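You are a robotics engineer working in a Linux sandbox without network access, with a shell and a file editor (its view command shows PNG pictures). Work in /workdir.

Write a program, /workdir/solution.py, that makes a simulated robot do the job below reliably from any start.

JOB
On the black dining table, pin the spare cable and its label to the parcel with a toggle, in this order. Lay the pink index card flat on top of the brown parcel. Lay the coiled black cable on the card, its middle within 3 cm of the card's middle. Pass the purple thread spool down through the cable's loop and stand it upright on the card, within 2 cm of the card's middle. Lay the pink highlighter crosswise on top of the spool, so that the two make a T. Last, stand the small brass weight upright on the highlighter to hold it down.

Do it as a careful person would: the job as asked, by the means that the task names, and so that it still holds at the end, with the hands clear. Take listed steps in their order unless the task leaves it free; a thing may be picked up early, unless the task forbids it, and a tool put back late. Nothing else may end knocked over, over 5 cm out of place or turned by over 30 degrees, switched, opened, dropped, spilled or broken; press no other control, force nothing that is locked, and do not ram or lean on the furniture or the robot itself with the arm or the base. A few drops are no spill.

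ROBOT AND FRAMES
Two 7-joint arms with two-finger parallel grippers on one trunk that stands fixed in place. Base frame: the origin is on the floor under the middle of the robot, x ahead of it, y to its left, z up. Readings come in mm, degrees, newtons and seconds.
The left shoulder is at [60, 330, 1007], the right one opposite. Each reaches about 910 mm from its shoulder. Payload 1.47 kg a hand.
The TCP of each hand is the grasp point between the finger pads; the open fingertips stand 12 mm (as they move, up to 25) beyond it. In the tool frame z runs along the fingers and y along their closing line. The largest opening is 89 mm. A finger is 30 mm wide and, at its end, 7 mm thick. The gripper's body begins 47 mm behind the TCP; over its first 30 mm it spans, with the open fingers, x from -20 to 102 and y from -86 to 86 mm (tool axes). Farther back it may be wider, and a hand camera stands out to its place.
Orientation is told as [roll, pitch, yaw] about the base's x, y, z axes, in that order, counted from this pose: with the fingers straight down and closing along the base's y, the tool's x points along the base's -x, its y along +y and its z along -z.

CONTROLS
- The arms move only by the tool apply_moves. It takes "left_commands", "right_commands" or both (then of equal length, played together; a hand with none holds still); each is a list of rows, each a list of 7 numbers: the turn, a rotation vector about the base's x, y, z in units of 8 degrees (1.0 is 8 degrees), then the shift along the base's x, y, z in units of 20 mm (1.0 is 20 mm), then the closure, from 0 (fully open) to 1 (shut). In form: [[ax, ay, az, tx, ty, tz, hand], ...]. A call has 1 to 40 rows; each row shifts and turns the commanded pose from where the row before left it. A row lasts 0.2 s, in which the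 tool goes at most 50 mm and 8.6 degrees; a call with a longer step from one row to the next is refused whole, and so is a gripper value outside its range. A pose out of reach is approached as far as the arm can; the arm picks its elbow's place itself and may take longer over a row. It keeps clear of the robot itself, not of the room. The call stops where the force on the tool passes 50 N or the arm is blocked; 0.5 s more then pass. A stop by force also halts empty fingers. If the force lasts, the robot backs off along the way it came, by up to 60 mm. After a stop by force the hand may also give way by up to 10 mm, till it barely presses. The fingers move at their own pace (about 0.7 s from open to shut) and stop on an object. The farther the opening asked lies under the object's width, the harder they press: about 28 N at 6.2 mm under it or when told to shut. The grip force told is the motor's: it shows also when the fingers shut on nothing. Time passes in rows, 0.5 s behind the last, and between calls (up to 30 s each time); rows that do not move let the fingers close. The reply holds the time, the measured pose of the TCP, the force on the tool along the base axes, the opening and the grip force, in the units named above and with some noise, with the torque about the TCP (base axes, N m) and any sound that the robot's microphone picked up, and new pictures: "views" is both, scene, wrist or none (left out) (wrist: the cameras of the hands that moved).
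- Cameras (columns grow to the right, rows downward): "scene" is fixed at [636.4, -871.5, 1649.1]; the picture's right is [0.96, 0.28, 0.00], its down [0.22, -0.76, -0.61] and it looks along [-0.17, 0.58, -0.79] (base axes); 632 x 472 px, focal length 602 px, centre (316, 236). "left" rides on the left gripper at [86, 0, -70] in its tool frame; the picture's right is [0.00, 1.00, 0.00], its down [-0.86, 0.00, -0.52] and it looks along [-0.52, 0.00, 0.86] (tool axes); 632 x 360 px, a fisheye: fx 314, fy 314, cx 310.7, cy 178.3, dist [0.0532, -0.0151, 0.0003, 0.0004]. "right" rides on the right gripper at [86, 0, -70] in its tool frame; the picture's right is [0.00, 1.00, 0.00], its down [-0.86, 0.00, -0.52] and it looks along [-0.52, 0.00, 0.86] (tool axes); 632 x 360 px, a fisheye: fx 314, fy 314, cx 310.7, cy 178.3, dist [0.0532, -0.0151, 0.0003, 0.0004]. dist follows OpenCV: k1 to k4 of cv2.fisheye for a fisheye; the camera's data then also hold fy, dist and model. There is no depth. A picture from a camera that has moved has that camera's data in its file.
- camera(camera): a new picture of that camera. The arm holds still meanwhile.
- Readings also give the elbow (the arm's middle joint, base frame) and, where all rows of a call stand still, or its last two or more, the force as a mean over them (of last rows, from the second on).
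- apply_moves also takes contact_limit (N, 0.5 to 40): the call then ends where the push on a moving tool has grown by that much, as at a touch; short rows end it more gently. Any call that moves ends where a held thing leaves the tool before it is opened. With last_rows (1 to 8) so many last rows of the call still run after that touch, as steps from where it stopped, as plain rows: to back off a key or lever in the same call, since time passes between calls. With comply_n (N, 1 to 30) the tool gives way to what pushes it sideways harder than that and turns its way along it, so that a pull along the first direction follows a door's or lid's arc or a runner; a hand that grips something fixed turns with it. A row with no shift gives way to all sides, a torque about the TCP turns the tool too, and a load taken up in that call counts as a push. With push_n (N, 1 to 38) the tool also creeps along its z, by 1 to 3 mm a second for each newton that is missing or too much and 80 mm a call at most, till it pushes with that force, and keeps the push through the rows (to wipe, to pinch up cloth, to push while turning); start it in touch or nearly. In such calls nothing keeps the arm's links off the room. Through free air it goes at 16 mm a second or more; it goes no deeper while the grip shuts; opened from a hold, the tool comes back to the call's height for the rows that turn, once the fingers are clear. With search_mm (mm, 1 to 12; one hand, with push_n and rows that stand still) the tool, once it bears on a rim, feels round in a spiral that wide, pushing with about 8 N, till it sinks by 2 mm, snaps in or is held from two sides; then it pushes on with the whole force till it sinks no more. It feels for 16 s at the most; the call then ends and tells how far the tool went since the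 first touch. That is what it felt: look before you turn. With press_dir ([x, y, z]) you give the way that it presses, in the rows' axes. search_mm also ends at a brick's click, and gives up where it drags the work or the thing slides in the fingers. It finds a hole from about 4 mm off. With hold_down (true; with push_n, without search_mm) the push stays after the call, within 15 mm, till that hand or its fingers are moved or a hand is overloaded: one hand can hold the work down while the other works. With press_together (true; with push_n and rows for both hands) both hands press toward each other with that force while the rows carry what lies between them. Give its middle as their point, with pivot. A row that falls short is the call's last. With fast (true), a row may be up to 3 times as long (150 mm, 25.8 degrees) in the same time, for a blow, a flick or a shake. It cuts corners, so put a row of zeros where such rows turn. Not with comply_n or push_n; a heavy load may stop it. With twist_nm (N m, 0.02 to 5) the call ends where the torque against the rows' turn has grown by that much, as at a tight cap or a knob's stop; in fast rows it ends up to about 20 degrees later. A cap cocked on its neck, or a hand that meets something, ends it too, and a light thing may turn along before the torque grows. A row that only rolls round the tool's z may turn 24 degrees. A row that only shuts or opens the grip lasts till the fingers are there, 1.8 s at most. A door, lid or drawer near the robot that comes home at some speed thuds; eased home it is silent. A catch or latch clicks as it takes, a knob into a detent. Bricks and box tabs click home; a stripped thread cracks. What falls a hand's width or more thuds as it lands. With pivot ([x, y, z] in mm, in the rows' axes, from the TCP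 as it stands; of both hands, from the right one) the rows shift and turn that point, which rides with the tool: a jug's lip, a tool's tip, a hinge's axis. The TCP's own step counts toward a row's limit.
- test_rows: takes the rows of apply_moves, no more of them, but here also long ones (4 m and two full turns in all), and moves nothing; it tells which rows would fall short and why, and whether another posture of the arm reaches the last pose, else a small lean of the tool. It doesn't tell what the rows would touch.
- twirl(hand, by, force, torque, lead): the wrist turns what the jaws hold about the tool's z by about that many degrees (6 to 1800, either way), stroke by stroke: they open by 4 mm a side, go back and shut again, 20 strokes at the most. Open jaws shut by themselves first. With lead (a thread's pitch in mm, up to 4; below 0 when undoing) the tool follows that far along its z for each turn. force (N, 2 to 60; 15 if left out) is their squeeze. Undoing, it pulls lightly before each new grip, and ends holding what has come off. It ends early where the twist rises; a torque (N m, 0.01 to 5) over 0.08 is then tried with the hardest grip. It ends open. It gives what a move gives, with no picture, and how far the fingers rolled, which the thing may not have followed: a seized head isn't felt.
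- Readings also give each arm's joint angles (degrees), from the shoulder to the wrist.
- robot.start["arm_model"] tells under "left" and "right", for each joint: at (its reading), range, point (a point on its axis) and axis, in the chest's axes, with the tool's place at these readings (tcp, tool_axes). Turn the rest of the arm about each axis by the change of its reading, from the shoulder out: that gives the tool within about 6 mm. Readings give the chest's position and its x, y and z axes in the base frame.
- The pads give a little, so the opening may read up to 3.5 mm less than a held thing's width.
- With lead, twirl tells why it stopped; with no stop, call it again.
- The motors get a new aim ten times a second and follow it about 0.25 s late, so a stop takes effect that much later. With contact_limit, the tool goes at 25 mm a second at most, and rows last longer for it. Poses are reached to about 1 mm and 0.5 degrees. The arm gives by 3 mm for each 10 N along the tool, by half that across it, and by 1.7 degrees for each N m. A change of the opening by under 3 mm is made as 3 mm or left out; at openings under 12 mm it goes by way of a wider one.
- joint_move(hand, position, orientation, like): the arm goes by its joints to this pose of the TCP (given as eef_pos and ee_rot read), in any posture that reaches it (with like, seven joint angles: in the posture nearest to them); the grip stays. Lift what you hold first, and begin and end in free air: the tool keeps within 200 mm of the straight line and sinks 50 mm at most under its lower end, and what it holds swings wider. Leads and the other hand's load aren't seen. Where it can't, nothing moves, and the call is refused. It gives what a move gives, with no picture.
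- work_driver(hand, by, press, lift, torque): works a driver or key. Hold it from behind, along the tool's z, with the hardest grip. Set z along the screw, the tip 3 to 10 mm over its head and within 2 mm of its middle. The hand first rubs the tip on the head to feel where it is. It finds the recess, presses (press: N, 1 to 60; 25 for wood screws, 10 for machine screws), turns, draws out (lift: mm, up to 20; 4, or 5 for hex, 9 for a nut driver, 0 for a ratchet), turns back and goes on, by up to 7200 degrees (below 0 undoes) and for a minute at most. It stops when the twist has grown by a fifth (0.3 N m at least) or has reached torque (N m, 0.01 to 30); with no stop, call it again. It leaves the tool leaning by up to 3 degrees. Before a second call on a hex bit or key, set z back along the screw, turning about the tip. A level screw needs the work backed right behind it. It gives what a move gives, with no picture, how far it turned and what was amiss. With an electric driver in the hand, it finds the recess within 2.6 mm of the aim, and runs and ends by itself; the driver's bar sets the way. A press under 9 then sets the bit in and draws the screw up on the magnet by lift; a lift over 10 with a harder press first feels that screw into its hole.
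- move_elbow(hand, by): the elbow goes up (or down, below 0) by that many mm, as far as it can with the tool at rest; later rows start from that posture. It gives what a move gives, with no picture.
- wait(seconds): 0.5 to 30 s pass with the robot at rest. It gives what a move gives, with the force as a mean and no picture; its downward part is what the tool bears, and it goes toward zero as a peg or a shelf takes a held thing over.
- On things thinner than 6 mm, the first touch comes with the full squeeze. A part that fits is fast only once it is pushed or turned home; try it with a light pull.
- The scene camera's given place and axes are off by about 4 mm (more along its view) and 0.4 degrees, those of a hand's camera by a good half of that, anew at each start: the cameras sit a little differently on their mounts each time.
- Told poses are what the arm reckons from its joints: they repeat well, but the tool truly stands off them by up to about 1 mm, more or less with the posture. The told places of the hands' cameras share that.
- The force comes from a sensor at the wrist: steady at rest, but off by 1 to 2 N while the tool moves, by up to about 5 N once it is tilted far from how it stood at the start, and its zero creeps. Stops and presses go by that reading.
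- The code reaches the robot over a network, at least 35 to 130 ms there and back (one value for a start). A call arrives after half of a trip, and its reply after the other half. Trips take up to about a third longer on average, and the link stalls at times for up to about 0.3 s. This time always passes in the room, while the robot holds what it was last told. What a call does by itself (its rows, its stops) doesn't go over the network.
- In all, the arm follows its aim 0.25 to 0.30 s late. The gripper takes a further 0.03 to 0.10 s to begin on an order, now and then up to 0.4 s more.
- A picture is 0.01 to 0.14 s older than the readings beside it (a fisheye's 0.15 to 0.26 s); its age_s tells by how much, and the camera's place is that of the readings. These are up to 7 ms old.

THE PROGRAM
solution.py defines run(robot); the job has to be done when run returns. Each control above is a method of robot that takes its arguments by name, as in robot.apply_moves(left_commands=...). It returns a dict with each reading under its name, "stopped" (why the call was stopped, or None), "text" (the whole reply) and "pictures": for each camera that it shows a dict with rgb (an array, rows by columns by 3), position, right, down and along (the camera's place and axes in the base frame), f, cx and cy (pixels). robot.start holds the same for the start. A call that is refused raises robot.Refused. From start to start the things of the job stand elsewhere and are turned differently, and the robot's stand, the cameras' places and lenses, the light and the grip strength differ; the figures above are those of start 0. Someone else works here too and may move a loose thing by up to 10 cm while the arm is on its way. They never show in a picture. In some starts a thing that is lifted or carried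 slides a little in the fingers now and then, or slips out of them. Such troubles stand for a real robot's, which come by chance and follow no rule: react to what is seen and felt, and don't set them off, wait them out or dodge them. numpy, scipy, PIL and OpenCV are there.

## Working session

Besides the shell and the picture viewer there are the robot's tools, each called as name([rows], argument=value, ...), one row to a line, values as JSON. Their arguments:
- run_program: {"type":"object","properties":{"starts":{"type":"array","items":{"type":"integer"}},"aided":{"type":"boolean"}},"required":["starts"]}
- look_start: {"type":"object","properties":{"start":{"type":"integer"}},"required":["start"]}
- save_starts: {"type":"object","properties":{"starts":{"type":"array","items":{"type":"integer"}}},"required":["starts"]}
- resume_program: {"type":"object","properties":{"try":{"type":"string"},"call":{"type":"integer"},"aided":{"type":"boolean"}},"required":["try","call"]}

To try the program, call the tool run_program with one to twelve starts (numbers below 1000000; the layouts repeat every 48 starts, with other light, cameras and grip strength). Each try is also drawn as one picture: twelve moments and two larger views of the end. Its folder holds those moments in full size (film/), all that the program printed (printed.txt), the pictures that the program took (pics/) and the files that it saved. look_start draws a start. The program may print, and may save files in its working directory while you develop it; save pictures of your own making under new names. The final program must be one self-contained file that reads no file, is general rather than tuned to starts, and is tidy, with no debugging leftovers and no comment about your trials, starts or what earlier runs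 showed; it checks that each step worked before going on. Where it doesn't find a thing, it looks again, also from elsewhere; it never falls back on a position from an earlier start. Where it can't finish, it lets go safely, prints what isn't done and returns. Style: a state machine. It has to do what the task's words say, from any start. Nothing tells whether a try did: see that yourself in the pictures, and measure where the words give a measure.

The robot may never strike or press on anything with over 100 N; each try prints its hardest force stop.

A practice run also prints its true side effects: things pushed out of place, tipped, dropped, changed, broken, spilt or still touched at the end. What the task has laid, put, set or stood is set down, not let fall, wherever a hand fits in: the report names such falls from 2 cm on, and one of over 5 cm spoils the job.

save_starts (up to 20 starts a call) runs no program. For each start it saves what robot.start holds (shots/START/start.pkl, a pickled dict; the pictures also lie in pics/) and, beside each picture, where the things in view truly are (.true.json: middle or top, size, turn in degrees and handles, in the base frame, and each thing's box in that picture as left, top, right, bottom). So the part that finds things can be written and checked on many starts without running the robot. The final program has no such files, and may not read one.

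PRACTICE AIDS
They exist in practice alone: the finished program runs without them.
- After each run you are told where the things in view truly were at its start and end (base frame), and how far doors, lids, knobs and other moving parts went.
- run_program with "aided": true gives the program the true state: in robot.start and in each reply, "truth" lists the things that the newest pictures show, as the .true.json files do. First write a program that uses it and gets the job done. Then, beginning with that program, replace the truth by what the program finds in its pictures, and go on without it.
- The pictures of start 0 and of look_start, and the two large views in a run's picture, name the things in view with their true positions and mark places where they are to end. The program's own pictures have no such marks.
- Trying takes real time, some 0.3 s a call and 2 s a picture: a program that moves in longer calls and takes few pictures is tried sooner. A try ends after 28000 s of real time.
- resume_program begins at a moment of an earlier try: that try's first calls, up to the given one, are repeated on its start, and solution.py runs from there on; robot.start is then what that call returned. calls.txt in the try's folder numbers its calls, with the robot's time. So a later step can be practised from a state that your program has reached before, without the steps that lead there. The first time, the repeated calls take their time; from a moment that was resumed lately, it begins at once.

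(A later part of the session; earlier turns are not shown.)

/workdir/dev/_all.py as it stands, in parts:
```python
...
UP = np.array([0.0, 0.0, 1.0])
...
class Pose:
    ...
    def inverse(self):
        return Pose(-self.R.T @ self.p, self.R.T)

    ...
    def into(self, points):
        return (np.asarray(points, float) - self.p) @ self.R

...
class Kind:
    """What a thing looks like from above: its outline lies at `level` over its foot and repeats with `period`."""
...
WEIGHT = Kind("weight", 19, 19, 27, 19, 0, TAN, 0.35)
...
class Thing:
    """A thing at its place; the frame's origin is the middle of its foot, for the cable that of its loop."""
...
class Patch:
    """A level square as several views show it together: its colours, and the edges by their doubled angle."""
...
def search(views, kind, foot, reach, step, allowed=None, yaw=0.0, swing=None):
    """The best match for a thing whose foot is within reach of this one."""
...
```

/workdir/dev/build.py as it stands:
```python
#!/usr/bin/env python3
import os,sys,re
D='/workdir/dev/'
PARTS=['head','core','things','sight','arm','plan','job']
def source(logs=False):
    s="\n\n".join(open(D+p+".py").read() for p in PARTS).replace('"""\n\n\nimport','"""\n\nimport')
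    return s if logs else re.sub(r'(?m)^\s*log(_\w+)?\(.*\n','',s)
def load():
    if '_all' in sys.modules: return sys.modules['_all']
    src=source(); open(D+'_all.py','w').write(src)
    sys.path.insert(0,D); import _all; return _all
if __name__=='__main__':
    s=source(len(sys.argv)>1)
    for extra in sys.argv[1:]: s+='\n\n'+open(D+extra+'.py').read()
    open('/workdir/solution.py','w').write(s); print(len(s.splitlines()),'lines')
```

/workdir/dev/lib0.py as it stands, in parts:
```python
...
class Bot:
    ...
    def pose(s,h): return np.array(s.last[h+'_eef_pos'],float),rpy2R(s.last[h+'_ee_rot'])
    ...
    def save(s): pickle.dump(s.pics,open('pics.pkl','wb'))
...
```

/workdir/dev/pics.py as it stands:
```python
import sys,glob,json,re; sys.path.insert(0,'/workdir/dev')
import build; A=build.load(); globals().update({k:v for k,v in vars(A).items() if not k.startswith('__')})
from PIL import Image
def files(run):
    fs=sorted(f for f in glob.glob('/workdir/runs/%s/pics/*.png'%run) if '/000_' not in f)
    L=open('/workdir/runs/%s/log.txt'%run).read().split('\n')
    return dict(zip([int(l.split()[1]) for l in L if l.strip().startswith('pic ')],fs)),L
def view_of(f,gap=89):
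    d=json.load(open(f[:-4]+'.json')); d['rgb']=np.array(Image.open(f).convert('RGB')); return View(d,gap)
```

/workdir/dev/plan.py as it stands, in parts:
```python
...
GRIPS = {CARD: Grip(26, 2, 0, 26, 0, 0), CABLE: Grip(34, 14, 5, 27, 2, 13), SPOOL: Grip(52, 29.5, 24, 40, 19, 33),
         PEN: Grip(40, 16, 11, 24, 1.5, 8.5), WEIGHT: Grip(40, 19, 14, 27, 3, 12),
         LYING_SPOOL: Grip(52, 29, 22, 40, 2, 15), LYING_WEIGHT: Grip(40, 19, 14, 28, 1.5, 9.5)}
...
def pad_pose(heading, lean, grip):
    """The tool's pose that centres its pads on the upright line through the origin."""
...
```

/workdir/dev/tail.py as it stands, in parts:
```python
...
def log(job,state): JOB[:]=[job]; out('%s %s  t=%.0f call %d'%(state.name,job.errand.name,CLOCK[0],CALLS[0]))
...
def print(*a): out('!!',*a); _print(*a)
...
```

run_program(starts=[28,31,100,101,102,103,104,105,106,107,108,109], aided=true)

```text
start 28: the program ran to its end; ended at 417 s after 322 calls; force stops 0; side effects: none; picture: runs/037_start28/film.png
truly, at the start (base frame, mm): index card middle [590.0, -316.0, 741.0], turned -32.0 degrees; small parcel middle [819.0, -73.0, 757.0], turned -173.0 degrees; coiled cable middle [726.0, 279.0, 747.0], turned -90.0 degrees; thread spool middle [443.0, -58.0, 760.0], turned -104.0 degrees; highlighter middle [537.0, 96.0, 748.0], turned 72.0 degrees; brass weight middle [778.0, 16.0, 753.0], turned 83.0 degrees
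truly, at the end (base frame, mm): index card middle [810.0, -56.0, 776.0], turned -87.0 degrees; small parcel middle [819.0, -73.0, 757.0], turned -173.0 degrees; coiled cable middle [803.0, -70.0, 784.0], turned -116.0 degrees; thread spool middle [815.0, -53.0, 797.0], turned -131.0 degrees; highlighter middle [815.0, -52.0, 825.0], turned 153.0 degrees; brass weight middle [816.0, -53.0, 846.0], turned 75.0 degrees
truly, parts that move: reading lamp head turns from -50 (shut) to 0 (open) degrees: 0 at the start, 0 to 0 on the way, 0 at the end; reading lamp switch slides from 0 (shut) to 4 (open) mm: -0 at the start, -0 to -0 on the way, -0 at the end
weight: the left arm was stopped: stopped in row 3 (left hand): the held thing left the tool; the commanded pose is now the measured one
spool: the right arm was stopped: stopped in row 1 (right hand): the held thing left the tool; the commanded pose is now the measured one
All five things are in place.

start 31: the program ran to its end; ended at 445 s after 358 calls; force stops 0; side effects: none; picture: runs/037_start31/film.png
truly, at the start (base frame, mm): index card middle [543.0, -249.0, 741.0], turned -21.0 degrees; small parcel middle [751.0, 150.0, 757.0], turned -91.0 degrees; coiled cable middle [585.0, 218.0, 747.0], turned -90.0 degrees; thread spool middle [432.0, -15.0, 760.0], turned -126.0 degrees; highlighter middle [488.0, 108.0, 748.0], turned 54.0 degrees; brass weight middle [811.0, 61.0, 753.0], turned 50.0 degrees
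truly, at the end (base frame, mm): index card middle [746.0, 153.0, 776.0], turned -33.0 degrees; small parcel middle [751.0, 150.0, 757.0], turned -91.0 degrees; coiled cable middle [742.0, 139.0, 784.0], turned -104.0 degrees; thread spool middle [747.0, 157.0, 797.0], turned -96.0 degrees; highlighter middle [747.0, 158.0, 825.0], turned -14.0 degrees; brass weight middle [748.0, 158.0, 846.0], turned 66.0 degrees
truly, parts that move: reading lamp switch slides from 0 (shut) to 4 (open) mm: -0 at the start, -0 to -0 on the way, -0 at the end
cable: the left arm was stopped: stopped in row 4 (left hand): the held thing left the tool; the commanded pose is now the measured one
cable: the left arm was stopped: stopped in row 1 (left hand): the held thing left the tool; the commanded pose is now the measured one
highlighter: the left arm was stopped: stopped in row 3 (left hand): the held thing left the tool; the commanded pose is now the measured one
All five things are in place.

start 100: the program ran to its end; ended at 649 s after 473 calls; force stops 0; side effects: none; picture: runs/037_start100/film.png
truly, at the start (base frame, mm): index card middle [636.0, -309.0, 741.0], turned -28.0 degrees; small parcel middle [906.0, -169.0, 757.0], turned 65.0 degrees; coiled cable middle [690.0, -115.0, 747.0], turned -90.0 degrees; thread spool middle [587.0, -89.0, 760.0], turned -50.0 degrees; highlighter middle [627.0, 199.0, 748.0], turned 1.0 degrees; brass weight middle [611.0, -154.0, 753.0], turned -122.0 degrees
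truly, at the end (base frame, mm): index card middle [909.0, -162.0, 776.0], turned -28.0 degrees; small parcel middle [906.0, -169.0, 757.0], turned 65.0 degrees; coiled cable middle [911.0, -179.0, 784.0], turned -79.0 degrees; thread spool middle [906.0, -159.0, 797.0], turned -67.0 degrees; highlighter middle [906.0, -163.0, 825.0], turned 11.0 degrees; brass weight middle [555.0, -3.0, 753.0], turned -103.0 degrees
truly, parts that move: reading lamp switch slides from 0 (shut) to 4 (open) mm: -0 at the start, -0 to -0 on the way, -0 at the end; reading lamp head turns from -50 (shut) to 0 (open) degrees: 0 at the start, 0 to 0 on the way, 0 at the end
Not in place: weight

start 101: the program ran to its end; ended at 416 s after 296 calls; force stops 0; side effects: none; picture: runs/037_start101/film.png
truly, at the start (base frame, mm): index card middle [567.0, -380.0, 741.0], turned 68.0 degrees; small parcel middle [802.0, 64.0, 757.0], turned 62.0 degrees; coiled cable middle [632.0, -50.0, 747.0], turned -90.0 degrees; thread spool middle [520.0, -246.0, 760.0], turned -131.0 degrees; highlighter middle [595.0, 77.0, 748.0], turned -38.0 degrees; brass weight middle [829.0, -71.0, 753.0], turned 33.0 degrees; marker pen middle [901.0, 40.0, 749.0], turned -90.0 degrees
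truly, at the end (base frame, mm): index card middle [806.0, 69.0, 776.0], turned 62.0 degrees; small parcel middle [802.0, 64.0, 757.0], turned 62.0 degrees; coiled cable middle [811.0, 55.0, 784.0], turned -64.0 degrees; thread spool middle [806.0, 71.0, 797.0], turned -105.0 degrees; highlighter middle [809.0, 70.0, 825.0], turned -19.0 degrees; brass weight middle [808.0, 70.0, 846.0], turned 74.0 degrees
truly, parts that move: reading lamp switch slides from 0 (shut) to 4 (open) mm: -0 at the start, -0 to -0 on the way, -0 at the end
All five things are in place.

start 102: the program ran to its end; ended at 358 s after 251 calls; force stops 0; side effects: none; picture: runs/037_start102/film.png
truly, at the start (base frame, mm): index card middle [631.0, -249.0, 741.0], turned -173.0 degrees; small parcel middle [551.0, 147.0, 757.0], turned 155.0 degrees; coiled cable middle [713.0, 186.0, 747.0], turned -90.0 degrees; thread spool middle [734.0, -179.0, 760.0], turned -47.0 degrees; highlighter middle [472.0, 271.0, 748.0], turned 178.0 degrees; brass weight middle [811.0, -127.0, 753.0], turned -8.0 degrees
truly, at the end (base frame, mm): index card middle [547.0, 153.0, 776.0], turned -115.0 degrees; small parcel middle [551.0, 147.0, 757.0], turned 155.0 degrees; coiled cable middle [541.0, 142.0, 784.0], turned -109.0 degrees; thread spool middle [550.0, 160.0, 797.0], turned -17.0 degrees; highlighter middle [551.0, 160.0, 825.0], turned -135.0 degrees; brass weight middle [551.0, 161.0, 846.0], turned 22.0 degrees
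truly, parts that move: reading lamp switch slides from 0 (shut) to 4 (open) mm: -0 at the start, -0 to -0 on the way, -0 at the end
All five things are in place.

start 103: the program ran to its end; ended at 333 s after 230 calls; force stops 0; side effects: none; picture: runs/037_start103/film.png
truly, at the start (base frame, mm): index card middle [540.0, -416.0, 741.0], turned -115.0 degrees; small parcel middle [647.0, -219.0, 757.0], turned 159.0 degrees; coiled cable middle [807.0, 93.0, 747.0], turned -90.0 degrees; thread spool middle [577.0, -35.0, 760.0], turned 167.0 degrees; highlighter middle [473.0, 232.0, 748.0], turned -74.0 degrees; brass weight middle [691.0, -394.0, 753.0], turned 2.0 degrees
truly, at the end (base frame, mm): index card middle [654.0, -220.0, 776.0], turned 159.0 degrees; small parcel middle [647.0, -219.0, 757.0], turned 159.0 degrees; coiled cable middle [642.0, -235.0, 784.0], turned -119.0 degrees; thread spool middle [654.0, -218.0, 797.0], turned 149.0 degrees; highlighter middle [655.0, -219.0, 825.0], turned -169.0 degrees; brass weight middle [654.0, -219.0, 846.0], turned 12.0 degrees
truly, parts that move: reading lamp head turns from -50 (shut) to 0 (open) degrees: 0 at the start, 0 to 0 on the way, 0 at the end; reading lamp switch slides from 0 (shut) to 4 (open) mm: -0 at the start, -0 to -0 on the way, -0 at the end
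All five things are in place.

start 104: the program ran to its end; ended at 413 s after 319 calls; force stops 0; side effects: none; picture: runs/037_start104/film.png
truly, at the start (base frame, mm): index card middle [536.0, -302.0, 741.0], turned 103.0 degrees; small parcel middle [828.0, -86.0, 757.0], turned -95.0 degrees; coiled cable middle [711.0, 205.0, 747.0], turned -90.0 degrees; thread spool middle [737.0, -159.0, 760.0], turned 112.0 degrees; highlighter middle [534.0, 165.0, 748.0], turned 110.0 degrees; brass weight middle [756.0, -379.0, 753.0], turned -155.0 degrees
truly, at the end (base frame, mm): index card middle [825.0, -84.0, 776.0], turned 111.0 degrees; small parcel middle [828.0, -86.0, 757.0], turned -95.0 degrees; coiled cable middle [828.0, -94.0, 784.0], turned -72.0 degrees; thread spool middle [822.0, -75.0, 797.0], turned 116.0 degrees; highlighter middle [826.0, -76.0, 825.0], turned 19.0 degrees; brass weight middle [826.0, -76.0, 846.0], turned -136.0 degrees
truly, parts that move: reading lamp switch slides from 0 (shut) to 4 (open) mm: -0 at the start, -0 to -0 on the way, -0 at the end; reading lamp head turns from -50 (shut) to 0 (open) degrees: 0 at the start, 0 to 0 on the way, 0 at the end
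cable: the left arm was stopped: stopped in row 4 (left hand): the held thing left the tool; the commanded pose is now the measured one
highlighter: the right arm was stopped: stopped in row 3 (right hand): the held thing left the tool; the commanded pose is now the measured one
All five things are in place.

start 105: the program ran to its end; ended at 387 s after 261 calls; force stops 0; side effects: none; picture: runs/037_start105/film.png
truly, at the start (base frame, mm): index card middle [683.0, -245.0, 741.0], turned 91.0 degrees; small parcel middle [732.0, -55.0, 757.0], turned -102.0 degrees; coiled cable middle [777.0, 154.0, 747.0], turned -90.0 degrees; thread spool middle [739.0, -200.0, 760.0], turned 174.0 degrees; highlighter middle [535.0, 175.0, 748.0], turned -73.0 degrees; brass weight middle [845.0, -120.0, 753.0], turned 52.0 degrees
truly, at the end (base frame, mm): index card middle [732.0, -50.0, 776.0], turned 77.0 degrees; small parcel middle [732.0, -55.0, 757.0], turned -102.0 degrees; coiled cable middle [728.0, -63.0, 784.0], turned -104.0 degrees; thread spool middle [735.0, -43.0, 797.0], turned -178.0 degrees; highlighter middle [741.0, -46.0, 825.0], turned -29.0 degrees; brass weight middle [739.0, -45.0, 846.0], turned 72.0 degrees
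truly, parts that move: reading lamp switch slides from 0 (shut) to 4 (open) mm: -0 at the start, -0 to -0 on the way, -0 at the end
All five things are in place.

start 106: the program ran to its end; ended at 335 s after 262 calls; force stops 0; side effects: none; picture: runs/037_start106/film.png
truly, at the start (base frame, mm): index card middle [624.0, -200.0, 741.0], turned -165.0 degrees; small parcel middle [776.0, -44.0, 757.0], turned -113.0 degrees; coiled cable middle [873.0, 203.0, 747.0], turned -90.0 degrees; thread spool middle [520.0, -341.0, 760.0], turned -53.0 degrees; highlighter middle [499.0, -78.0, 748.0], turned -144.0 degrees; brass weight middle [574.0, -267.0, 753.0], turned -165.0 degrees
truly, at the end (base frame, mm): index card middle [780.0, -45.0, 776.0], turned -105.0 degrees; small parcel middle [776.0, -44.0, 757.0], turned -113.0 degrees; coiled cable middle [772.0, -58.0, 784.0], turned -117.0 degrees; thread spool middle [778.0, -42.0, 797.0], turned -31.0 degrees; highlighter middle [781.0, -41.0, 825.0], turned -158.0 degrees; brass weight middle [778.0, -42.0, 846.0], turned -144.0 degrees
truly, parts that move: reading lamp switch slides from 0 (shut) to 4 (open) mm: -0 at the start, -0 to -0 on the way, -0 at the end
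All five things are in place.

start 107: the program ran to its end; ended at 399 s after 295 calls; force stops 0; side effects: none; picture: runs/037_start107/film.png
truly, at the start (base frame, mm): index card middle [713.0, -162.0, 741.0], turned -114.0 degrees; small parcel middle [746.0, 10.0, 757.0], turned 10.0 degrees; coiled cable middle [667.0, 185.0, 747.0], turned -90.0 degrees; thread spool middle [522.0, 37.0, 760.0], turned 50.0 degrees; highlighter middle [529.0, 226.0, 748.0], turned 77.0 degrees; brass weight middle [842.0, 91.0, 753.0], turned 22.0 degrees
truly, at the end (base frame, mm): index card middle [753.0, 10.0, 776.0], turned -171.0 degrees; small parcel middle [746.0, 10.0, 757.0], turned 10.0 degrees; coiled cable middle [745.0, -3.0, 784.0], turned -116.0 degrees; thread spool middle [754.0, 13.0, 797.0], turned 55.0 degrees; highlighter middle [755.0, 13.0, 825.0], turned 27.0 degrees; brass weight middle [754.0, 12.0, 846.0], turned 32.0 degrees
truly, parts that move: reading lamp switch slides from 0 (shut) to 4 (open) mm: -0 at the start, -0 to -0 on the way, -0 at the end
All five things are in place.

start 108: the program ran to its end; ended at 378 s after 265 calls; force stops 0; side effects: none; picture: runs/037_start108/film.png
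truly, at the start (base frame, mm): index card middle [615.0, -310.0, 741.0], turned -107.0 degrees; small parcel middle [851.0, -151.0, 757.0], turned 1.0 degrees; coiled cable middle [726.0, 218.0, 747.0], turned -90.0 degrees; thread spool middle [560.0, -42.0, 760.0], turned 22.0 degrees; highlighter middle [458.0, 210.0, 748.0], turned 96.0 degrees; brass weight middle [570.0, -194.0, 753.0], turned 88.0 degrees
truly, at the end (base frame, mm): index card middle [856.0, -149.0, 776.0], turned -178.0 degrees; small parcel middle [851.0, -151.0, 757.0], turned 1.0 degrees; coiled cable middle [845.0, -157.0, 784.0], turned -137.0 degrees; thread spool middle [859.0, -143.0, 797.0], turned 5.0 degrees; highlighter middle [858.0, -141.0, 825.0], turned 13.0 degrees; brass weight middle [860.0, -139.0, 846.0], turned 87.0 degrees
truly, parts that move: reading lamp switch slides from 0 (shut) to 4 (open) mm: -0 at the start, -0 to -0 on the way, -0 at the end; reading lamp head turns from -50 (shut) to 0 (open) degrees: 0 at the start, 0 to 0 on the way, 0 at the end
All five things are in place.

start 109: the program ran to its end; ended at 388 s after 273 calls; force stops 0; side effects: none; picture: runs/037_start109/film.png
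truly, at the start (base frame, mm): index card middle [597.0, -455.0, 741.0], turned 90.0 degrees; small parcel middle [739.0, -106.0, 757.0], turned 112.0 degrees; coiled cable middle [573.0, 230.0, 747.0], turned -90.0 degrees; thread spool middle [411.0, 69.0, 760.0], turned 0.0 degrees; highlighter middle [530.0, -171.0, 748.0], turned 91.0 degrees; brass weight middle [863.0, -61.0, 753.0], turned 161.0 degrees; marker pen middle [851.0, 40.0, 749.0], turned -90.0 degrees
truly, at the end (base frame, mm): index card middle [747.0, -102.0, 776.0], turned 22.0 degrees; small parcel middle [739.0, -106.0, 757.0], turned 112.0 degrees; coiled cable middle [735.0, -113.0, 784.0], turned -123.0 degrees; thread spool middle [747.0, -96.0, 797.0], turned -24.0 degrees; highlighter middle [747.0, -94.0, 825.0], turned 19.0 degrees; brass weight middle [746.0, -93.0, 846.0], turned 167.0 degrees
truly, parts that move: reading lamp head turns from -50 (shut) to 0 (open) degrees: 0 at the start, 0 to 0 on the way, 0 at the end; reading lamp switch slides from 0 (shut) to 4 (open) mm: -0 at the start, -0 to -0 on the way, -0 at the end
All five things are in place.
```

```bash
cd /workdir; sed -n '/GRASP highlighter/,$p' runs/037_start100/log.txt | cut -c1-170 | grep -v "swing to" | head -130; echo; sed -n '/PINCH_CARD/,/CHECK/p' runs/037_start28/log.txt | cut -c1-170
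```

```text
GRASP highlighter  t=209 call 146
      pic 152 right
    seen highlighter r73 m0.70 [628. 196. 740.] 1 err [ 1.2 -3.5] 0.4
      T highlighter [627.0, 196.0, 749.0] yaw 1.0 tilt 7 [739.0, 758.0]
    gap 15.8 err [-0.2 -0.3 -0.1] lean 52 heading 1 right to [ 906. -163.  817.]
SET_DOWN highlighter  t=221 call 157
      pic 161 right
    held off [-0.8 -1.  -0.3] tilt 7
      pic 163 right
    follow 0.10 [0. 0. 0.]
    follow wide 0.28 0.10 [ 5.9 12.   0. ]
    over -0.300001878837179 err [ 0.17 -0.65 -0.3 ]
      pic 168 right
    camera error 3.05
      T highlighter [905.0, -162.0, 825.0] yaw 11.0 tilt 0 [816.0, 834.0]
CHECK highlighter  t=241 call 171
      pic 176 right
    follow 0.35 [-1.  2.  0.]
    seen highlighter r25 m0.59 [ 906. -163.  817.] 11 err [ 1.1 -0.6] -0.0
    seen index card r3 m0.59 [ 908. -162.  775.] -28 err [-0.8 -0.4] 0.4
    seen cable r3 m0.46 [ 908. -159.  777.] -80 err [-1.6 -0.1] -1.3
    seen spool r3 m0.03 [ 907. -159.  777.] -19 
    seen spool r20 m0.33 [ 903. -144.  777.] -19 err [-2.5 14.9] 0.0
    done 4 card-parcel 8 cable 17 spool 4 highl 4
LOCATE highlighter  t=245 call 176
      pic 180 right
    seen weight r12 m0.79 [ 611. -155.  740.] 0 err [-0.1 -1.1] 0.0
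GRASP weight  t=249 call 180
      pic 185 right
    seen weight r12 m0.76 [ 611. -155.  740.] 0 err [ 0.1 -0.6] 0.0
    gap 19.1 err [-0.7  0.2 -0. ] lean 52 heading 15 right to [ 906. -163.  834.]
SET_DOWN weight  t=260 call 189
      pic 194 right
    held off [ 1.1  0.2 -0.3] tilt 0
      pic 196 right
    follow 0.13 [ 0. -1.  0.]
    follow wide 0.20 0.10 [ 6.  12.1  0. ]
BALANCE weight  t=274 call 199
      pic 202 right
    lifted miss 0.27 true -0.1
      pic 204 right
    hop -> 0.04 aim-pose -0.12
      pic 210 right
    miss 0.17 true -0.1
      pic 214 right
    lean -0.49
    same 0.80 0.67
      pic 218 right
    lean 0.49
    same 0.68 0.57
BALANCE weight  t=298 call 219
      pic 222 right
    lifted miss 0.05 true -0.1
      pic 224 right
    hop -> 0.07 aim-pose -0.09
      pic 230 right
    miss 0.32 true -0.1
      pic 234 right
    lean -0.59
    same 0.82 0.71
      pic 238 right
    lean 1.08
    same 0.63 0.54
BALANCE weight  t=321 call 239
      pic 242 right
    lifted miss 0.35 true -0.1
      pic 244 right
    hop -> 0.12 aim-pose -0.05
      pic 250 right
    miss 0.97 true 0.1
      pic 254 right
    lean -0.49
    same 0.77 0.65
      pic 258 right
    lean 0.49
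    same 0.66 0.61
BALANCE weight  t=344 call 259
      pic 262 right
    lifted miss 0.55 true 0.1
      pic 264 right
    hop -> 0.06 aim-pose -0.06
      pic 270 right
    miss 1.20 true 0.9
      T highlighter [905.0, -163.0, 825.0] yaw 11.0 tilt 6 [816.0, 835.0]
      T brass weight [905.0, -160.0, 846.0] yaw -127.0 tilt 12 [830.0, 862.0]
      pic 274 right
    lean -0.10
    same 0.57 0.31
      T highlighter [905.0, -162.0, 825.0] yaw 11.0 tilt 0 [816.0, 834.0]
      T brass weight [906.0, -162.0, 846.0] yaw -126.0 tilt 0 [833.0, 860.0]
BALANCE weight  t=362 call 275
      pic 278 right
    lifted miss 0.80 true -0.1
      pic 280 right
      T highlighter [905.0, -163.0, 825.0] yaw 11.0 tilt 3 [816.0, 835.0]
    hop -> -0.36 aim-pose -0.53
      T highlighter [905.0, -162.0, 825.0] yaw 11.0 tilt 0 [816.0, 834.0]
    hop -> 0.38 aim-pose 0.08
    hop -> 0.40 aim-pose 0.29
    hop -> -0.51 aim-pose -0.42
    hop -> -0.85 aim-pose -1.06
    hop -> -0.66 aim-pose -1.25
    hop -> 0.51 aim-pose -0.41
    hop -> 0.59 aim-pose -0.07
      pic 299 right
    miss 1.47 true 0.7
      T highlighter [905.0, -163.0, 825.0] yaw 11.0 tilt 3 [816.0, 835.0]
      T brass weight [906.0, -159.0, 846.0] yaw -126.0 tilt 10 [830.0, 862.0]
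      pic 303 right
    lean -1.08
    same 0.70 0.41
      T brass weight [907.0, -161.0, 846.0] yaw -126.0 tilt 1 [833.0, 860.0]
BALANCE weight  t=416 call 304
      pic 307 right
    lifted miss 1.57 true 0.7
      pic 309 right
    hop -> 0.37 aim-pose 0.25
    hop -> -0.20 aim-pose -0.13
      pic 317 right
    miss -0.03 true -0.3
      pic 321 right
    lean -0.59
    same 0.78 0.64
      pic 325 right
    lean 0.59
    same 0.67 0.58
BALANCE weight  t=444 call 326
      pic 329 right
    lifted miss 0.25 true -0.3
      pic 331 right

PINCH_CARD index card  t=148 call 101
    right Pinch(side=1, offset=43.5, roll=-90, skew=0)
      swing to [-54.7, 0.0, -7.8, 154.2, 62.5, 102.5, 112.8]
      pic 108 right
    seen index card r73 m0.80 [ 412. -325.  740.] -32 err [-10.8   0.3] -0.4
    gap 2.3 None
LAY_CARD index card  t=164 call 113
      test: right hand would fall short: row 7, 8, 9, 10, 11, 12 (row 7: the arm is stretched; short by 30.0 mm and 3.0 degrees; another posture of the arm reaches the la
      T index card [827.0, -61.0, 846.0] yaw -83.0 tilt 35 [823.0, 869.0]
      pic 120 right
    seen parcel r110 m0.59 [810. -70. 740.] 7 err [-9.   2.6] 0.4
LAY_CARD index card  t=171 call 120
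      test: right hand would fall short: row 2, 3, 4, 5, 6 (row 2: the arm is stretched; short by 10.0 mm and 9.0 degrees; another posture of the arm reaches the last pos
      pic 126 right
    seen parcel r110 m0.58 [809. -70. 740.] 7 err [-10.1   2.8] 0.2
    over None gap 2.3 turn -90 pitch 36
      T index card [812.0, -57.0, 792.0] yaw -85.0 tilt 27 [773.0, 811.0]
      T index card [810.0, -56.0, 776.0] yaw -87.0 tilt 0 [775.0, 777.0]
CHECK index card  t=192 call 132
```

```bash
cd /workdir/dev; python3 - <<'E'
from pics import *
F,L=files('037_start100')
ims=[Image.open(F[i]).convert('RGB').crop((230,130,390,290)).resize((400,400),Image.LANCZOS) for i in (210,214,218,270,274,303)]
W,H=ims[0].size
m=Image.new('RGB',(3*W,2*H))
for i,im in enumerate(ims): m.paste(im,((i%3)*W,(i//3)*H))
m.save('/workdir/view/a.png')
E
cd ..; for d in runs/03[4567]* runs/026*; do echo -n "$(basename $d) $(grep -A12 'GRASP weight' $d/log.txt | grep -o 'lean [0-9]* heading' | tail -1 | cut -d' ' -f2): "; grep -h "    same" $d/log.txt | cut -d' ' -f6 | head -8| tr '\n' ' '; echo; done | awk '$3<0.9||$4<0.9'
```

```text
034_start22 52: 0.92 
034_start23 : 
034_start25 31: 0.71 0.91 
034_start26 42: 0.90 
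034_start27 42: 0.92 
034_start29 31: 0.66 0.71 0.84 
034_start30 31: 0.83 
034_start32 31: 0.78 
034_start33 42: 0.92 
034_start35 52: 0.79 
034_start36 31: 0.94 
034_start37 42: 0.84 
035_start2 31: 0.88 0.89 
035_start38 31: 0.89 0.91 
035_start39 31: 0.95 0.87 
035_start40 31: 0.84 0.86 
035_start41 31: 0.89 0.96 
035_start42 20: 0.84 0.81 
035_start43 31: 0.86 0.95 
035_start44 31: 0.87 0.94 
035_start45 42: 0.85 0.93 
035_start47 52: 
036_start10 31: 0.86 0.85 
036_start13 31: 0.81 0.85 
036_start15 31: 0.85 0.81 
036_start23 31: 0.88 0.96 
036_start28 31: 
036_start31 31: 
036_start4 52: 0.78 0.73 0.79 0.75 
036_start43 31: 0.88 0.94 
037_start100 52: 0.80 0.68 0.82 0.63 0.77 0.66 0.57 0.70 
037_start101 31: 0.89 0.93 
037_start102 31: 0.83 0.87 
037_start103 31: 0.89 0.95 
037_start104 31: 0.85 0.88 
037_start107 31: 0.85 0.80 
037_start108 42: 0.85 0.93 
037_start109 31: 0.85 0.85 
037_start28 52: 0.79 0.94 
037_start31 31: 0.86 0.98 
026_start14 52: 0.78 
026_start16 31: 0.88 
026_start17 42: 0.93 
026_start18 42: 0.87 
026_start19 31: 0.91 
026_start20 31: 0.91 
026_start21 31: 0.95 
026_start22 : 
```

View /workdir/view/a.png

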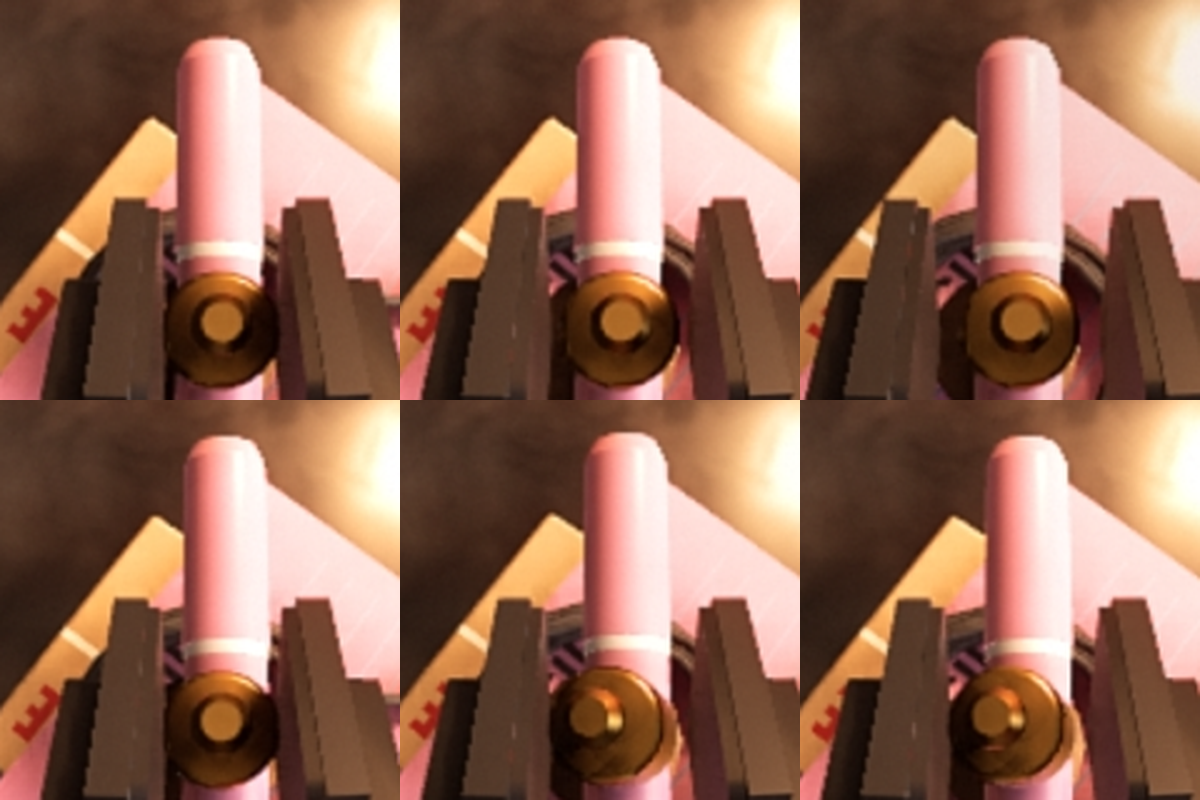

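```bash
cd /workdir/dev; cat > t_knob.py <<'E'
from pics import *
import pickle
KNOB=Kind("knob",7,7,27,27,0)
def pairs():
    out=[]
    for d in sorted(glob.glob('/workdir/runs/03[2-9]*')+glob.glob('/workdir/runs/02[3-9]*')):
        run=d.split('/')[-1]
        try: F,L=files(run)
        except Exception: continue
        ps=[]; tilt=0
        for l in L:
            m=re.match(r'\s+T brass weight .* tilt (\d+)',l)
            if m: tilt=int(m[1])
            if l.strip().startswith('pic '): ps.append((int(l.split()[1]),tilt))
            if l.strip().startswith('same') and ps[-1][0] in F: out.append((run,F[ps[-2][0]],F[ps[-1][0]],ps[-1][1],float(l.split()[1]),ps[-1][0]))
    return out
def carried(v):
    lean=np.degrees(np.arccos(-v.tool.R[2,2])); return Thing(WEIGHT,v.tool@pad_pose(0,lean,GRIPS[WEIGHT]).inverse()),lean
if __name__=='__main__':
  ims=[]
  for run,a,b,tilt,same,n in pairs():
    va,vb=view_of(a,19),view_of(b,23); w,lean=carried(va); side=va.tool.R[:,1]
    va.free[:]=1; vb.free[:]=1
    ka=search([va],KNOB,w.p,5,0.25); kb=search([vb],KNOB,ka.p,8,0.25)
    near,wide=(np.log(Patch([v],ka.p+UP*27,r,0.25).rgb.sum(-1)+20) for v,r in ((va,5),(vb,12)))
    M=cv2.matchTemplate(wide,near,cv2.TM_CCOEFF_NORMED); i,j=np.unravel_index(M.argmax(),M.shape); sh=np.array([j-28,i-28,0])*0.25
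    print(run,n,'lean %.0f tilt %d same %.2f | ring %.2f %.2f at %s shift %.1f | ncc %.2f shift %.1f'%(lean,tilt,same,ka.match,kb.match,np.round(w.pose.into(ka.p)[:2],1),(kb.p-ka.p)@side,M.max(),sh@side))
E
python3 t_knob.py
```

```text
Traceback (most recent call last):
  File "/workdir/dev/t_knob.py", line 21, in <module>
    for run,a,b,tilt,same,n in pairs():
                               ~~~~~^^
  File "/workdir/dev/t_knob.py", line 15, in pairs
    if l.strip().startswith('same') and ps[-1][0] in F: out.append((run,F[ps[-2][0]],F[ps[-1][0]],ps[-1][1],float(l.split()[1]),ps[-1][0]))
                                                                                                            ~~~~~^^^^^^^^^^^^^^
ValueError: could not convert string to float: 'side'
```

```bash
cd /workdir/dev; sed -i "s/l.strip().startswith('same')/re.match(r'\\\\s+same -?\\\\d',l)/" t_knob.py; python3 t_knob.py | sed 's/start//' | cut -c1-120
```

```text
023_0 342 lean 31 tilt 0 same 0.87 | ring 0.27 0.32 at [ 2.1 -5.1] shift -5.3 | ncc 0.70 shift -1.2
023_11 291 lean 31 tilt 0 same 0.89 | ring 0.32 0.38 at [-1.3  0.4] shift 0.7 | ncc 0.96 shift 0.0
023_12 257 lean 42 tilt 0 same 0.85 | ring 0.40 0.40 at [ 1.4 -0.5] shift 0.2 | ncc 0.94 shift 0.2
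023_7 245 lean 31 tilt 0 same 0.89 | ring 0.44 0.39 at [ 1.5 -0.8] shift -0.2 | ncc 0.96 shift 0.0
023_8 269 lean 42 tilt 0 same 0.84 | ring 0.46 0.54 at [ 2.  -1.7] shift 0.0 | ncc 0.95 shift 0.0
023_9 271 lean 31 tilt 0 same 0.89 | ring 0.47 0.46 at [2.6 2. ] shift 0.1 | ncc 0.96 shift -0.1
026_14 214 lean 52 tilt 0 same 0.78 | ring 0.51 0.66 at [0.5 2.9] shift 0.7 | ncc 0.93 shift 0.5
026_16 247 lean 31 tilt 0 same 0.88 | ring 0.27 0.29 at [ 0.4 -3.1] shift 4.2 | ncc 0.88 shift -0.1
026_17 253 lean 42 tilt 0 same 0.93 | ring 0.54 0.52 at [0.6 0.3] shift 0.8 | ncc 0.95 shift 0.7
026_18 341 lean 42 tilt 0 same 0.87 | ring 0.56 0.55 at [-0.1 -2.3] shift -0.3 | ncc 0.98 shift -0.3
026_19 217 lean 31 tilt 0 same 0.91 | ring 0.34 0.38 at [1.6 1.4] shift -4.6 | ncc 0.94 shift 0.0
026_20 237 lean 31 tilt 0 same 0.91 | ring 0.45 0.40 at [ 1.5 -0.3] shift -0.1 | ncc 0.94 shift 0.1
026_21 259 lean 31 tilt 0 same 0.95 | ring 0.42 0.37 at [2.9 0.7] shift 6.4 | ncc 0.96 shift 0.2
034_22 299 lean 52 tilt 0 same 0.92 | ring 0.44 0.57 at [ 1.1 -0. ] shift -0.2 | ncc 0.94 shift -0.1
034_25 221 lean 31 tilt 4 same 0.71 | ring 0.50 0.55 at [ 2.9 -1.5] shift 2.6 | ncc 0.89 shift 2.7
034_25 239 lean 31 tilt 1 same 0.91 | ring 0.49 0.50 at [ 2.9 -1.5] shift -0.4 | ncc 0.97 shift -0.4
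034_26 223 lean 42 tilt 0 same 0.90 | ring 0.50 0.46 at [-0.2  2.2] shift -0.6 | ncc 0.94 shift -0.6
034_27 222 lean 42 tilt 0 same 0.92 | ring 0.43 0.43 at [0.8 0.1] shift -0.2 | ncc 0.94 shift -0.2
034_29 228 lean 31 tilt 4 same 0.66 | ring 0.39 0.46 at [ 1.3 -1.2] shift 2.6 | ncc 0.92 shift 2.8
034_29 246 lean 31 tilt 4 same 0.71 | ring 0.38 0.45 at [ 1.5 -1.2] shift 2.6 | ncc 0.90 shift 2.6
034_29 262 lean 31 tilt 0 same 0.84 | ring 0.42 0.44 at [ 1.3 -1. ] shift 0.1 | ncc 0.95 shift 0.2
034_30 224 lean 31 tilt 0 same 0.83 | ring 0.38 0.40 at [ 1.6 -1.1] shift 0.2 | ncc 0.97 shift 0.2
034_32 228 lean 31 tilt 4 same 0.78 | ring 0.38 0.41 at [ 1.  -2.2] shift 2.0 | ncc 0.89 shift 2.4
034_33 348 lean 42 tilt 0 same 0.92 | ring 0.49 0.52 at [ 1.3 -0.7] shift 0.1 | ncc 0.95 shift 0.2
034_35 292 lean 52 tilt 0 same 0.79 | ring 0.58 0.70 at [1.9 3. ] shift -0.1 | ncc 0.93 shift 0.0
034_36 243 lean 31 tilt 0 same 0.94 | ring 0.31 0.32 at [-1.9  0.4] shift 2.5 | ncc 0.98 shift 0.3
034_37 232 lean 42 tilt 0 same 0.84 | ring 0.56 0.56 at [ 1.2 -0.8] shift -0.3 | ncc 0.97 shift -0.3
035_2 248 lean 31 tilt 0 same 0.88 | ring 0.49 0.52 at [3.5 1.5] shift -0.2 | ncc 0.96 shift -0.2
035_2 252 lean 31 tilt 0 same 0.89 | ring 0.52 0.44 at [3.8 1.1] shift 0.1 | ncc 0.97 shift 0.0
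035_23 371 lean 31 tilt 0 same 0.90 | ring 0.42 0.45 at [ 1.7 -1.4] shift 0.0 | ncc 0.97 shift 0.2
035_23 375 lean 31 tilt 0 same 0.97 | ring 0.45 0.41 at [ 1.4 -1.3] shift 0.0 | ncc 0.98 shift 0.0
035_38 284 lean 31 tilt 0 same 0.89 | ring 0.47 0.45 at [1.6 0.9] shift -0.0 | ncc 0.97 shift 0.1
035_38 288 lean 31 tilt 0 same 0.91 | ring 0.46 0.46 at [1.3 0.9] shift -0.1 | ncc 0.99 shift 0.0
035_39 279 lean 31 tilt 1 same 0.95 | ring 0.43 0.43 at [1.6 2.3] shift -0.9 | ncc 0.97 shift -0.8
035_39 283 lean 31 tilt 1 same 0.87 | ring 0.43 0.46 at [1.8 3.1] shift 0.1 | ncc 0.99 shift 0.0
035_40 259 lean 31 tilt 0 same 0.84 | ring 0.43 0.51 at [1.9 4.2] shift 0.4 | ncc 0.96 shift 0.4
035_40 263 lean 31 tilt 0 same 0.86 | ring 0.51 0.48 at [1.8 3.8] shift 0.1 | ncc 0.99 shift 0.0
035_41 361 lean 31 tilt 0 same 0.89 | ring 0.55 0.51 at [1.4 0.2] shift 0.3 | ncc 0.96 shift 0.5
035_41 365 lean 31 tilt 0 same 0.96 | ring 0.51 0.50 at [ 0.9 -0.1] shift 0.3 | ncc 0.99 shift 0.0
035_42 219 lean 20 tilt 0 same 0.84 | ring 0.24 0.36 at [0.9 2. ] shift 1.1 | ncc 0.93 shift 0.5
035_42 223 lean 20 tilt 0 same 0.81 | ring 0.36 0.40 at [2.7 1. ] shift 0.5 | ncc 0.93 shift 0.2
035_43 268 lean 31 tilt 0 same 0.86 | ring 0.29 0.35 at [1.9 4.1] shift 4.1 | ncc 0.89 shift -0.6
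035_43 272 lean 31 tilt 0 same 0.95 | ring 0.35 0.36 at [ 3.4 -0. ] shift -0.1 | ncc 0.96 shift 0.0
035_44 251 lean 31 tilt 0 same 0.87 | ring 0.38 0.40 at [ 1.9 -0.2] shift 0.6 | ncc 0.91 shift 0.2
035_44 255 lean 31 tilt 0 same 0.94 | ring 0.41 0.41 at [ 1.9 -0.7] shift 0.0 | ncc 0.98 shift 0.0
035_45 236 lean 42 tilt 0 same 0.85 | ring 0.51 0.51 at [ 2.1 -0.1] shift -0.0 | ncc 0.92 shift 0.1
035_45 240 lean 42 tilt 0 same 0.93 | ring 0.51 0.51 at [ 2.1 -0.1] shift 0.1 | ncc 0.98 shift 0.0
035_46 246 lean 31 tilt 0 same 0.90 | ring 0.48 0.45 at [ 2.1 -0. ] shift 0.2 | ncc 0.96 shift 0.1
035_46 250 lean 31 tilt 0 same 0.97 | ring 0.45 0.43 at [ 1.8 -0.2] shift 0.0 | ncc 0.99 shift 0.0
036_10 240 lean 31 tilt 0 same 0.86 | ring 0.39 0.40 at [ 2.3 -3.1] shift -4.0 | ncc 0.83 shift -0.1
036_10 244 lean 31 tilt 0 same 0.85 | ring 0.40 0.46 at [1.8 1. ] shift 0.0 | ncc 0.98 shift 0.0
036_13 313 lean 31 tilt 0 same 0.81 | ring 0.31 0.32 at [-1.1 -2.5] shift -4.6 | ncc 0.92 shift -0.1
036_13 317 lean 31 tilt 0 same 0.85 | ring 0.33 0.32 at [-1.8  2.1] shift 0.2 | ncc 0.95 shift 0.0
036_15 313 lean 31 tilt 0 same 0.85 | ring 0.34 0.44 at [1.5 0.5] shift -1.3 | ncc 0.93 shift 0.2
036_15 317 lean 31 tilt 0 same 0.81 | ring 0.42 0.40 at [1.9 1.8] shift -0.0 | ncc 0.84 shift 0.4
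036_23 268 lean 31 tilt 0 same 0.88 | ring 0.46 0.46 at [ 1.3 -1.3] shift 0.1 | ncc 0.97 shift 0.0
036_23 272 lean 31 tilt 0 same 0.96 | ring 0.47 0.47 at [ 1.4 -1.5] shift 0.0 | ncc 0.98 shift 0.0
036_24 427 lean 31 tilt 2 same 0.92 | ring 0.21 0.34 at [-0.5 -1.9] shift 5.1 | ncc 0.96 shift 0.1
036_24 431 lean 31 tilt 2 same 0.94 | ring 0.25 0.31 at [4.3 0.3] shift -0.0 | ncc 0.95 shift 0.0
036_3 239 lean 52 tilt 0 same 0.94 | ring 0.60 0.66 at [ 1.8 -0.3] shift -0.5 | ncc 0.96 shift -0.3
036_3 243 lean 52 tilt 0 same 0.94 | ring 0.67 0.70 at [1.9 0.2] shift -0.0 | ncc 0.96 shift 0.0
036_4 220 lean 52 tilt 0 same 0.78 | ring 0.54 0.54 at [ 1.1 -1.8] shift 0.2 | ncc 0.90 shift 0.0
036_4 224 lean 52 tilt 0 same 0.73 | ring 0.55 0.57 at [ 1.1 -2. ] shift 0.1 | ncc 0.98 shift 0.0
036_4 247 lean 52 tilt 0 same 0.79 | ring 0.55 0.57 at [ 1.1 -1.8] shift 0.1 | ncc 0.91 shift -0.0
036_4 251 lean 52 tilt 0 same 0.75 | ring 0.57 0.57 at [ 1.1 -1.9] shift 0.1 | ncc 0.98 shift 0.0
036_43 282 lean 31 tilt 0 same 0.88 | ring 0.35 0.40 at [1.6 3.9] shift 4.3 | ncc 0.78 shift 0.2
036_43 286 lean 31 tilt 0 same 0.94 | ring 0.40 0.39 at [ 2.6 -0.4] shift 0.0 | ncc 0.97 shift 0.0
036_47 304 lean 42 tilt 0 same 0.92 | ring 0.37 0.40 at [-0.5  1.5] shift -0.1 | ncc 0.96 shift -0.2
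036_47 308 lean 42 tilt 0 same 0.91 | ring 0.40 0.42 at [1.1 1.5] shift 0.2 | ncc 0.93 shift 0.1
036_5 255 lean 31 tilt 0 same 0.93 | ring 0.46 0.45 at [2.4 1.3] shift -0.9 | ncc 0.95 shift -0.6
036_5 259 lean 31 tilt 0 same 0.90 | ring 0.46 0.40 at [2.2 2.1] shift -0.1 | ncc 0.99 shift 0.0
037_100 214 lean 52 tilt 0 same 0.80 | ring 0.70 0.64 at [ 2.7 -2.9] shift 0.2 | ncc 0.88 shift 0.0
037_100 218 lean 52 tilt 0 same 0.68 | ring 0.64 0.66 at [ 2.7 -3. ] shift 0.0 | ncc 0.98 shift 0.0
037_100 234 lean 52 tilt 0 same 0.82 | ring 0.70 0.70 at [ 2.7 -2.9] shift 0.1 | ncc 0.92 shift 0.2
037_100 238 lean 52 tilt 0 same 0.63 | ring 0.70 0.72 at [ 2.7 -3.1] shift 0.0 | ncc 0.98 shift 0.0
037_100 254 lean 52 tilt 0 same 0.77 | ring 0.70 0.64 at [ 2.7 -2.9] shift 0.1 | ncc 0.86 shift 0.0
037_100 258 lean 52 tilt 0 same 0.66 | ring 0.64 0.66 at [ 2.7 -3. ] shift -0.0 | ncc 0.98 shift 0.0
037_100 274 lean 52 tilt 12 same 0.57 | ring 0.72 0.50 at [ 2.7 -2.9] shift -2.6 | ncc 0.69 shift 5.3
037_100 303 lean 52 tilt 10 same 0.70 | ring 0.57 0.42 at [ 3.5 -2.9] shift -3.6 | ncc 0.68 shift 4.3
037_100 321 lean 52 tilt 1 same 0.78 | ring 0.54 0.59 at [ 3.5 -3.3] shift -0.3 | ncc 0.87 shift -0.5
037_100 325 lean 52 tilt 1 same 0.67 | ring 0.59 0.58 at [ 3.2 -3.1] shift -0.0 | ncc 0.98 shift 0.0
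037_100 345 lean 52 tilt 1 same 0.80 | ring 0.58 0.58 at [ 3.5 -2.8] shift 0.4 | ncc 0.94 shift 0.0
037_100 349 lean 52 tilt 1 same 0.67 | ring 0.59 0.58 at [ 3.4 -3.2] shift 0.2 | ncc 0.97 shift 0.0
037_100 365 lean 52 tilt 1 same 0.78 | ring 0.57 0.64 at [ 3.5 -2.9] shift -0.5 | ncc 0.93 shift 0.0
037_100 369 lean 52 tilt 1 same 0.63 | ring 0.64 0.67 at [ 3.4 -3.2] shift 0.0 | ncc 0.98 shift 0.0
037_100 395 lean 52 tilt 13 same 0.71 | ring 0.59 0.46 at [ 3.5 -2.8] shift -3.8 | ncc 0.70 shift 4.9
037_100 413 lean 52 tilt 13 same 0.69 | ring 0.58 0.46 at [ 3.6 -3.3] shift -4.4 | ncc 0.72 shift 4.0
037_100 431 lean 52 tilt 1 same 0.78 | ring 0.56 0.58 at [ 3.7 -2.9] shift -0.1 | ncc 0.89 shift -0.2
037_100 435 lean 52 tilt 1 same 0.68 | ring 0.58 0.59 at [ 3.6 -2.9] shift 0.0 | ncc 0.98 shift 0.0
037_100 457 lean 52 tilt 14 same 0.71 | ring 0.54 0.44 at [ 3.6 -2.6] shift -3.6 | ncc 0.69 shift 4.6
037_101 283 lean 31 tilt 0 same 0.89 | ring 0.43 0.46 at [1.9 1.4] shift -0.0 | ncc 0.95 shift 0.1
037_101 287 lean 31 tilt 0 same 0.93 | ring 0.46 0.47 at [1.8 0.4] shift -0.1 | ncc 0.99 shift 0.0
037_102 236 lean 31 tilt 0 same 0.83 | ring 0.37 0.34 at [2.  3.8] shift 6.8 | ncc 0.85 shift -0.2
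037_102 240 lean 31 tilt 0 same 0.87 | ring 0.34 0.34 at [ 0.  -2.9] shift -0.3 | ncc 0.94 shift 0.0
037_103 215 lean 31 tilt 0 same 0.89 | ring 0.44 0.38 at [1.9 0.1] shift 0.1 | ncc 0.95 shift 0.0
037_103 219 lean 31 tilt 0 same 0.95 | ring 0.39 0.35 at [1.9 0.1] shift 0.0 | ncc 0.98 shift 0.0
037_104 304 lean 31 tilt 0 same 0.85 | ring 0.32 0.36 at [0.5 3.4] shift -2.4 | ncc 0.85 shift -1.0
037_104 308 lean 31 tilt 0 same 0.88 | ring 0.25 0.34 at [ 2.  -1.2] shift -1.6 | ncc 0.98 shift 0.0
037_105 248 lean 31 tilt 0 same 0.91 | ring 0.54 0.51 at [1.7 0.8] shift 0.1 | ncc 0.98 shift 0.2
037_105 252 lean 31 tilt 0 same 0.93 | ring 0.50 0.48 at [1.7 0.7] shift 0.0 | ncc 0.98 shift 0.0
037_106 247 lean 31 tilt 0 same 0.91 | ring 0.39 0.44 at [-1.3 -2. ] shift -1.4 | ncc 0.99 shift 0.0
037_106 251 lean 31 tilt 0 same 0.92 | ring 0.44 0.42 at [-1.6 -0.5] shift 0.3 | ncc 0.98 shift 0.0
037_107 282 lean 31 tilt 0 same 0.85 | ring 0.29 0.35 at [-0.3 -0.6] shift 0.2 | ncc 0.91 shift 0.3
037_107 286 lean 31 tilt 0 same 0.80 | ring 0.35 0.45 at [2.2 0.4] shift 0.7 | ncc 0.80 shift 0.7
037_108 250 lean 42 tilt 0 same 0.85 | ring 0.43 0.40 at [2.  0.8] shift -0.0 | ncc 0.92 shift 0.0
037_108 254 lean 42 tilt 0 same 0.93 | ring 0.41 0.37 at [1.8 0.7] shift -0.0 | ncc 0.96 shift 0.0
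037_109 258 lean 31 tilt 0 same 0.85 | ring 0.30 0.35 at [1.3 2. ] shift 0.0 | ncc 0.93 shift 0.0
037_109 262 lean 31 tilt 0 same 0.85 | ring 0.35 0.42 at [2.1 2. ] shift 0.6 | ncc 0.91 shift 0.5
037_28 309 lean 52 tilt 0 same 0.79 | ring 0.55 0.53 at [2.1 0.6] shift 0.5 | ncc 0.97 shift -0.1
037_28 313 lean 52 tilt 0 same 0.94 | ring 0.52 0.55 at [0.7 0.2] shift -0.0 | ncc 0.99 shift 0.0
037_31 342 lean 31 tilt 0 same 0.86 | ring 0.32 0.46 at [3.4 0.2] shift 0.8 | ncc 0.86 shift 0.6
037_31 346 lean 31 tilt 0 same 0.98 | ring 0.46 0.51 at [ 2.9 -0.6] shift 0.1 | ncc 0.98 shift 0.0
```

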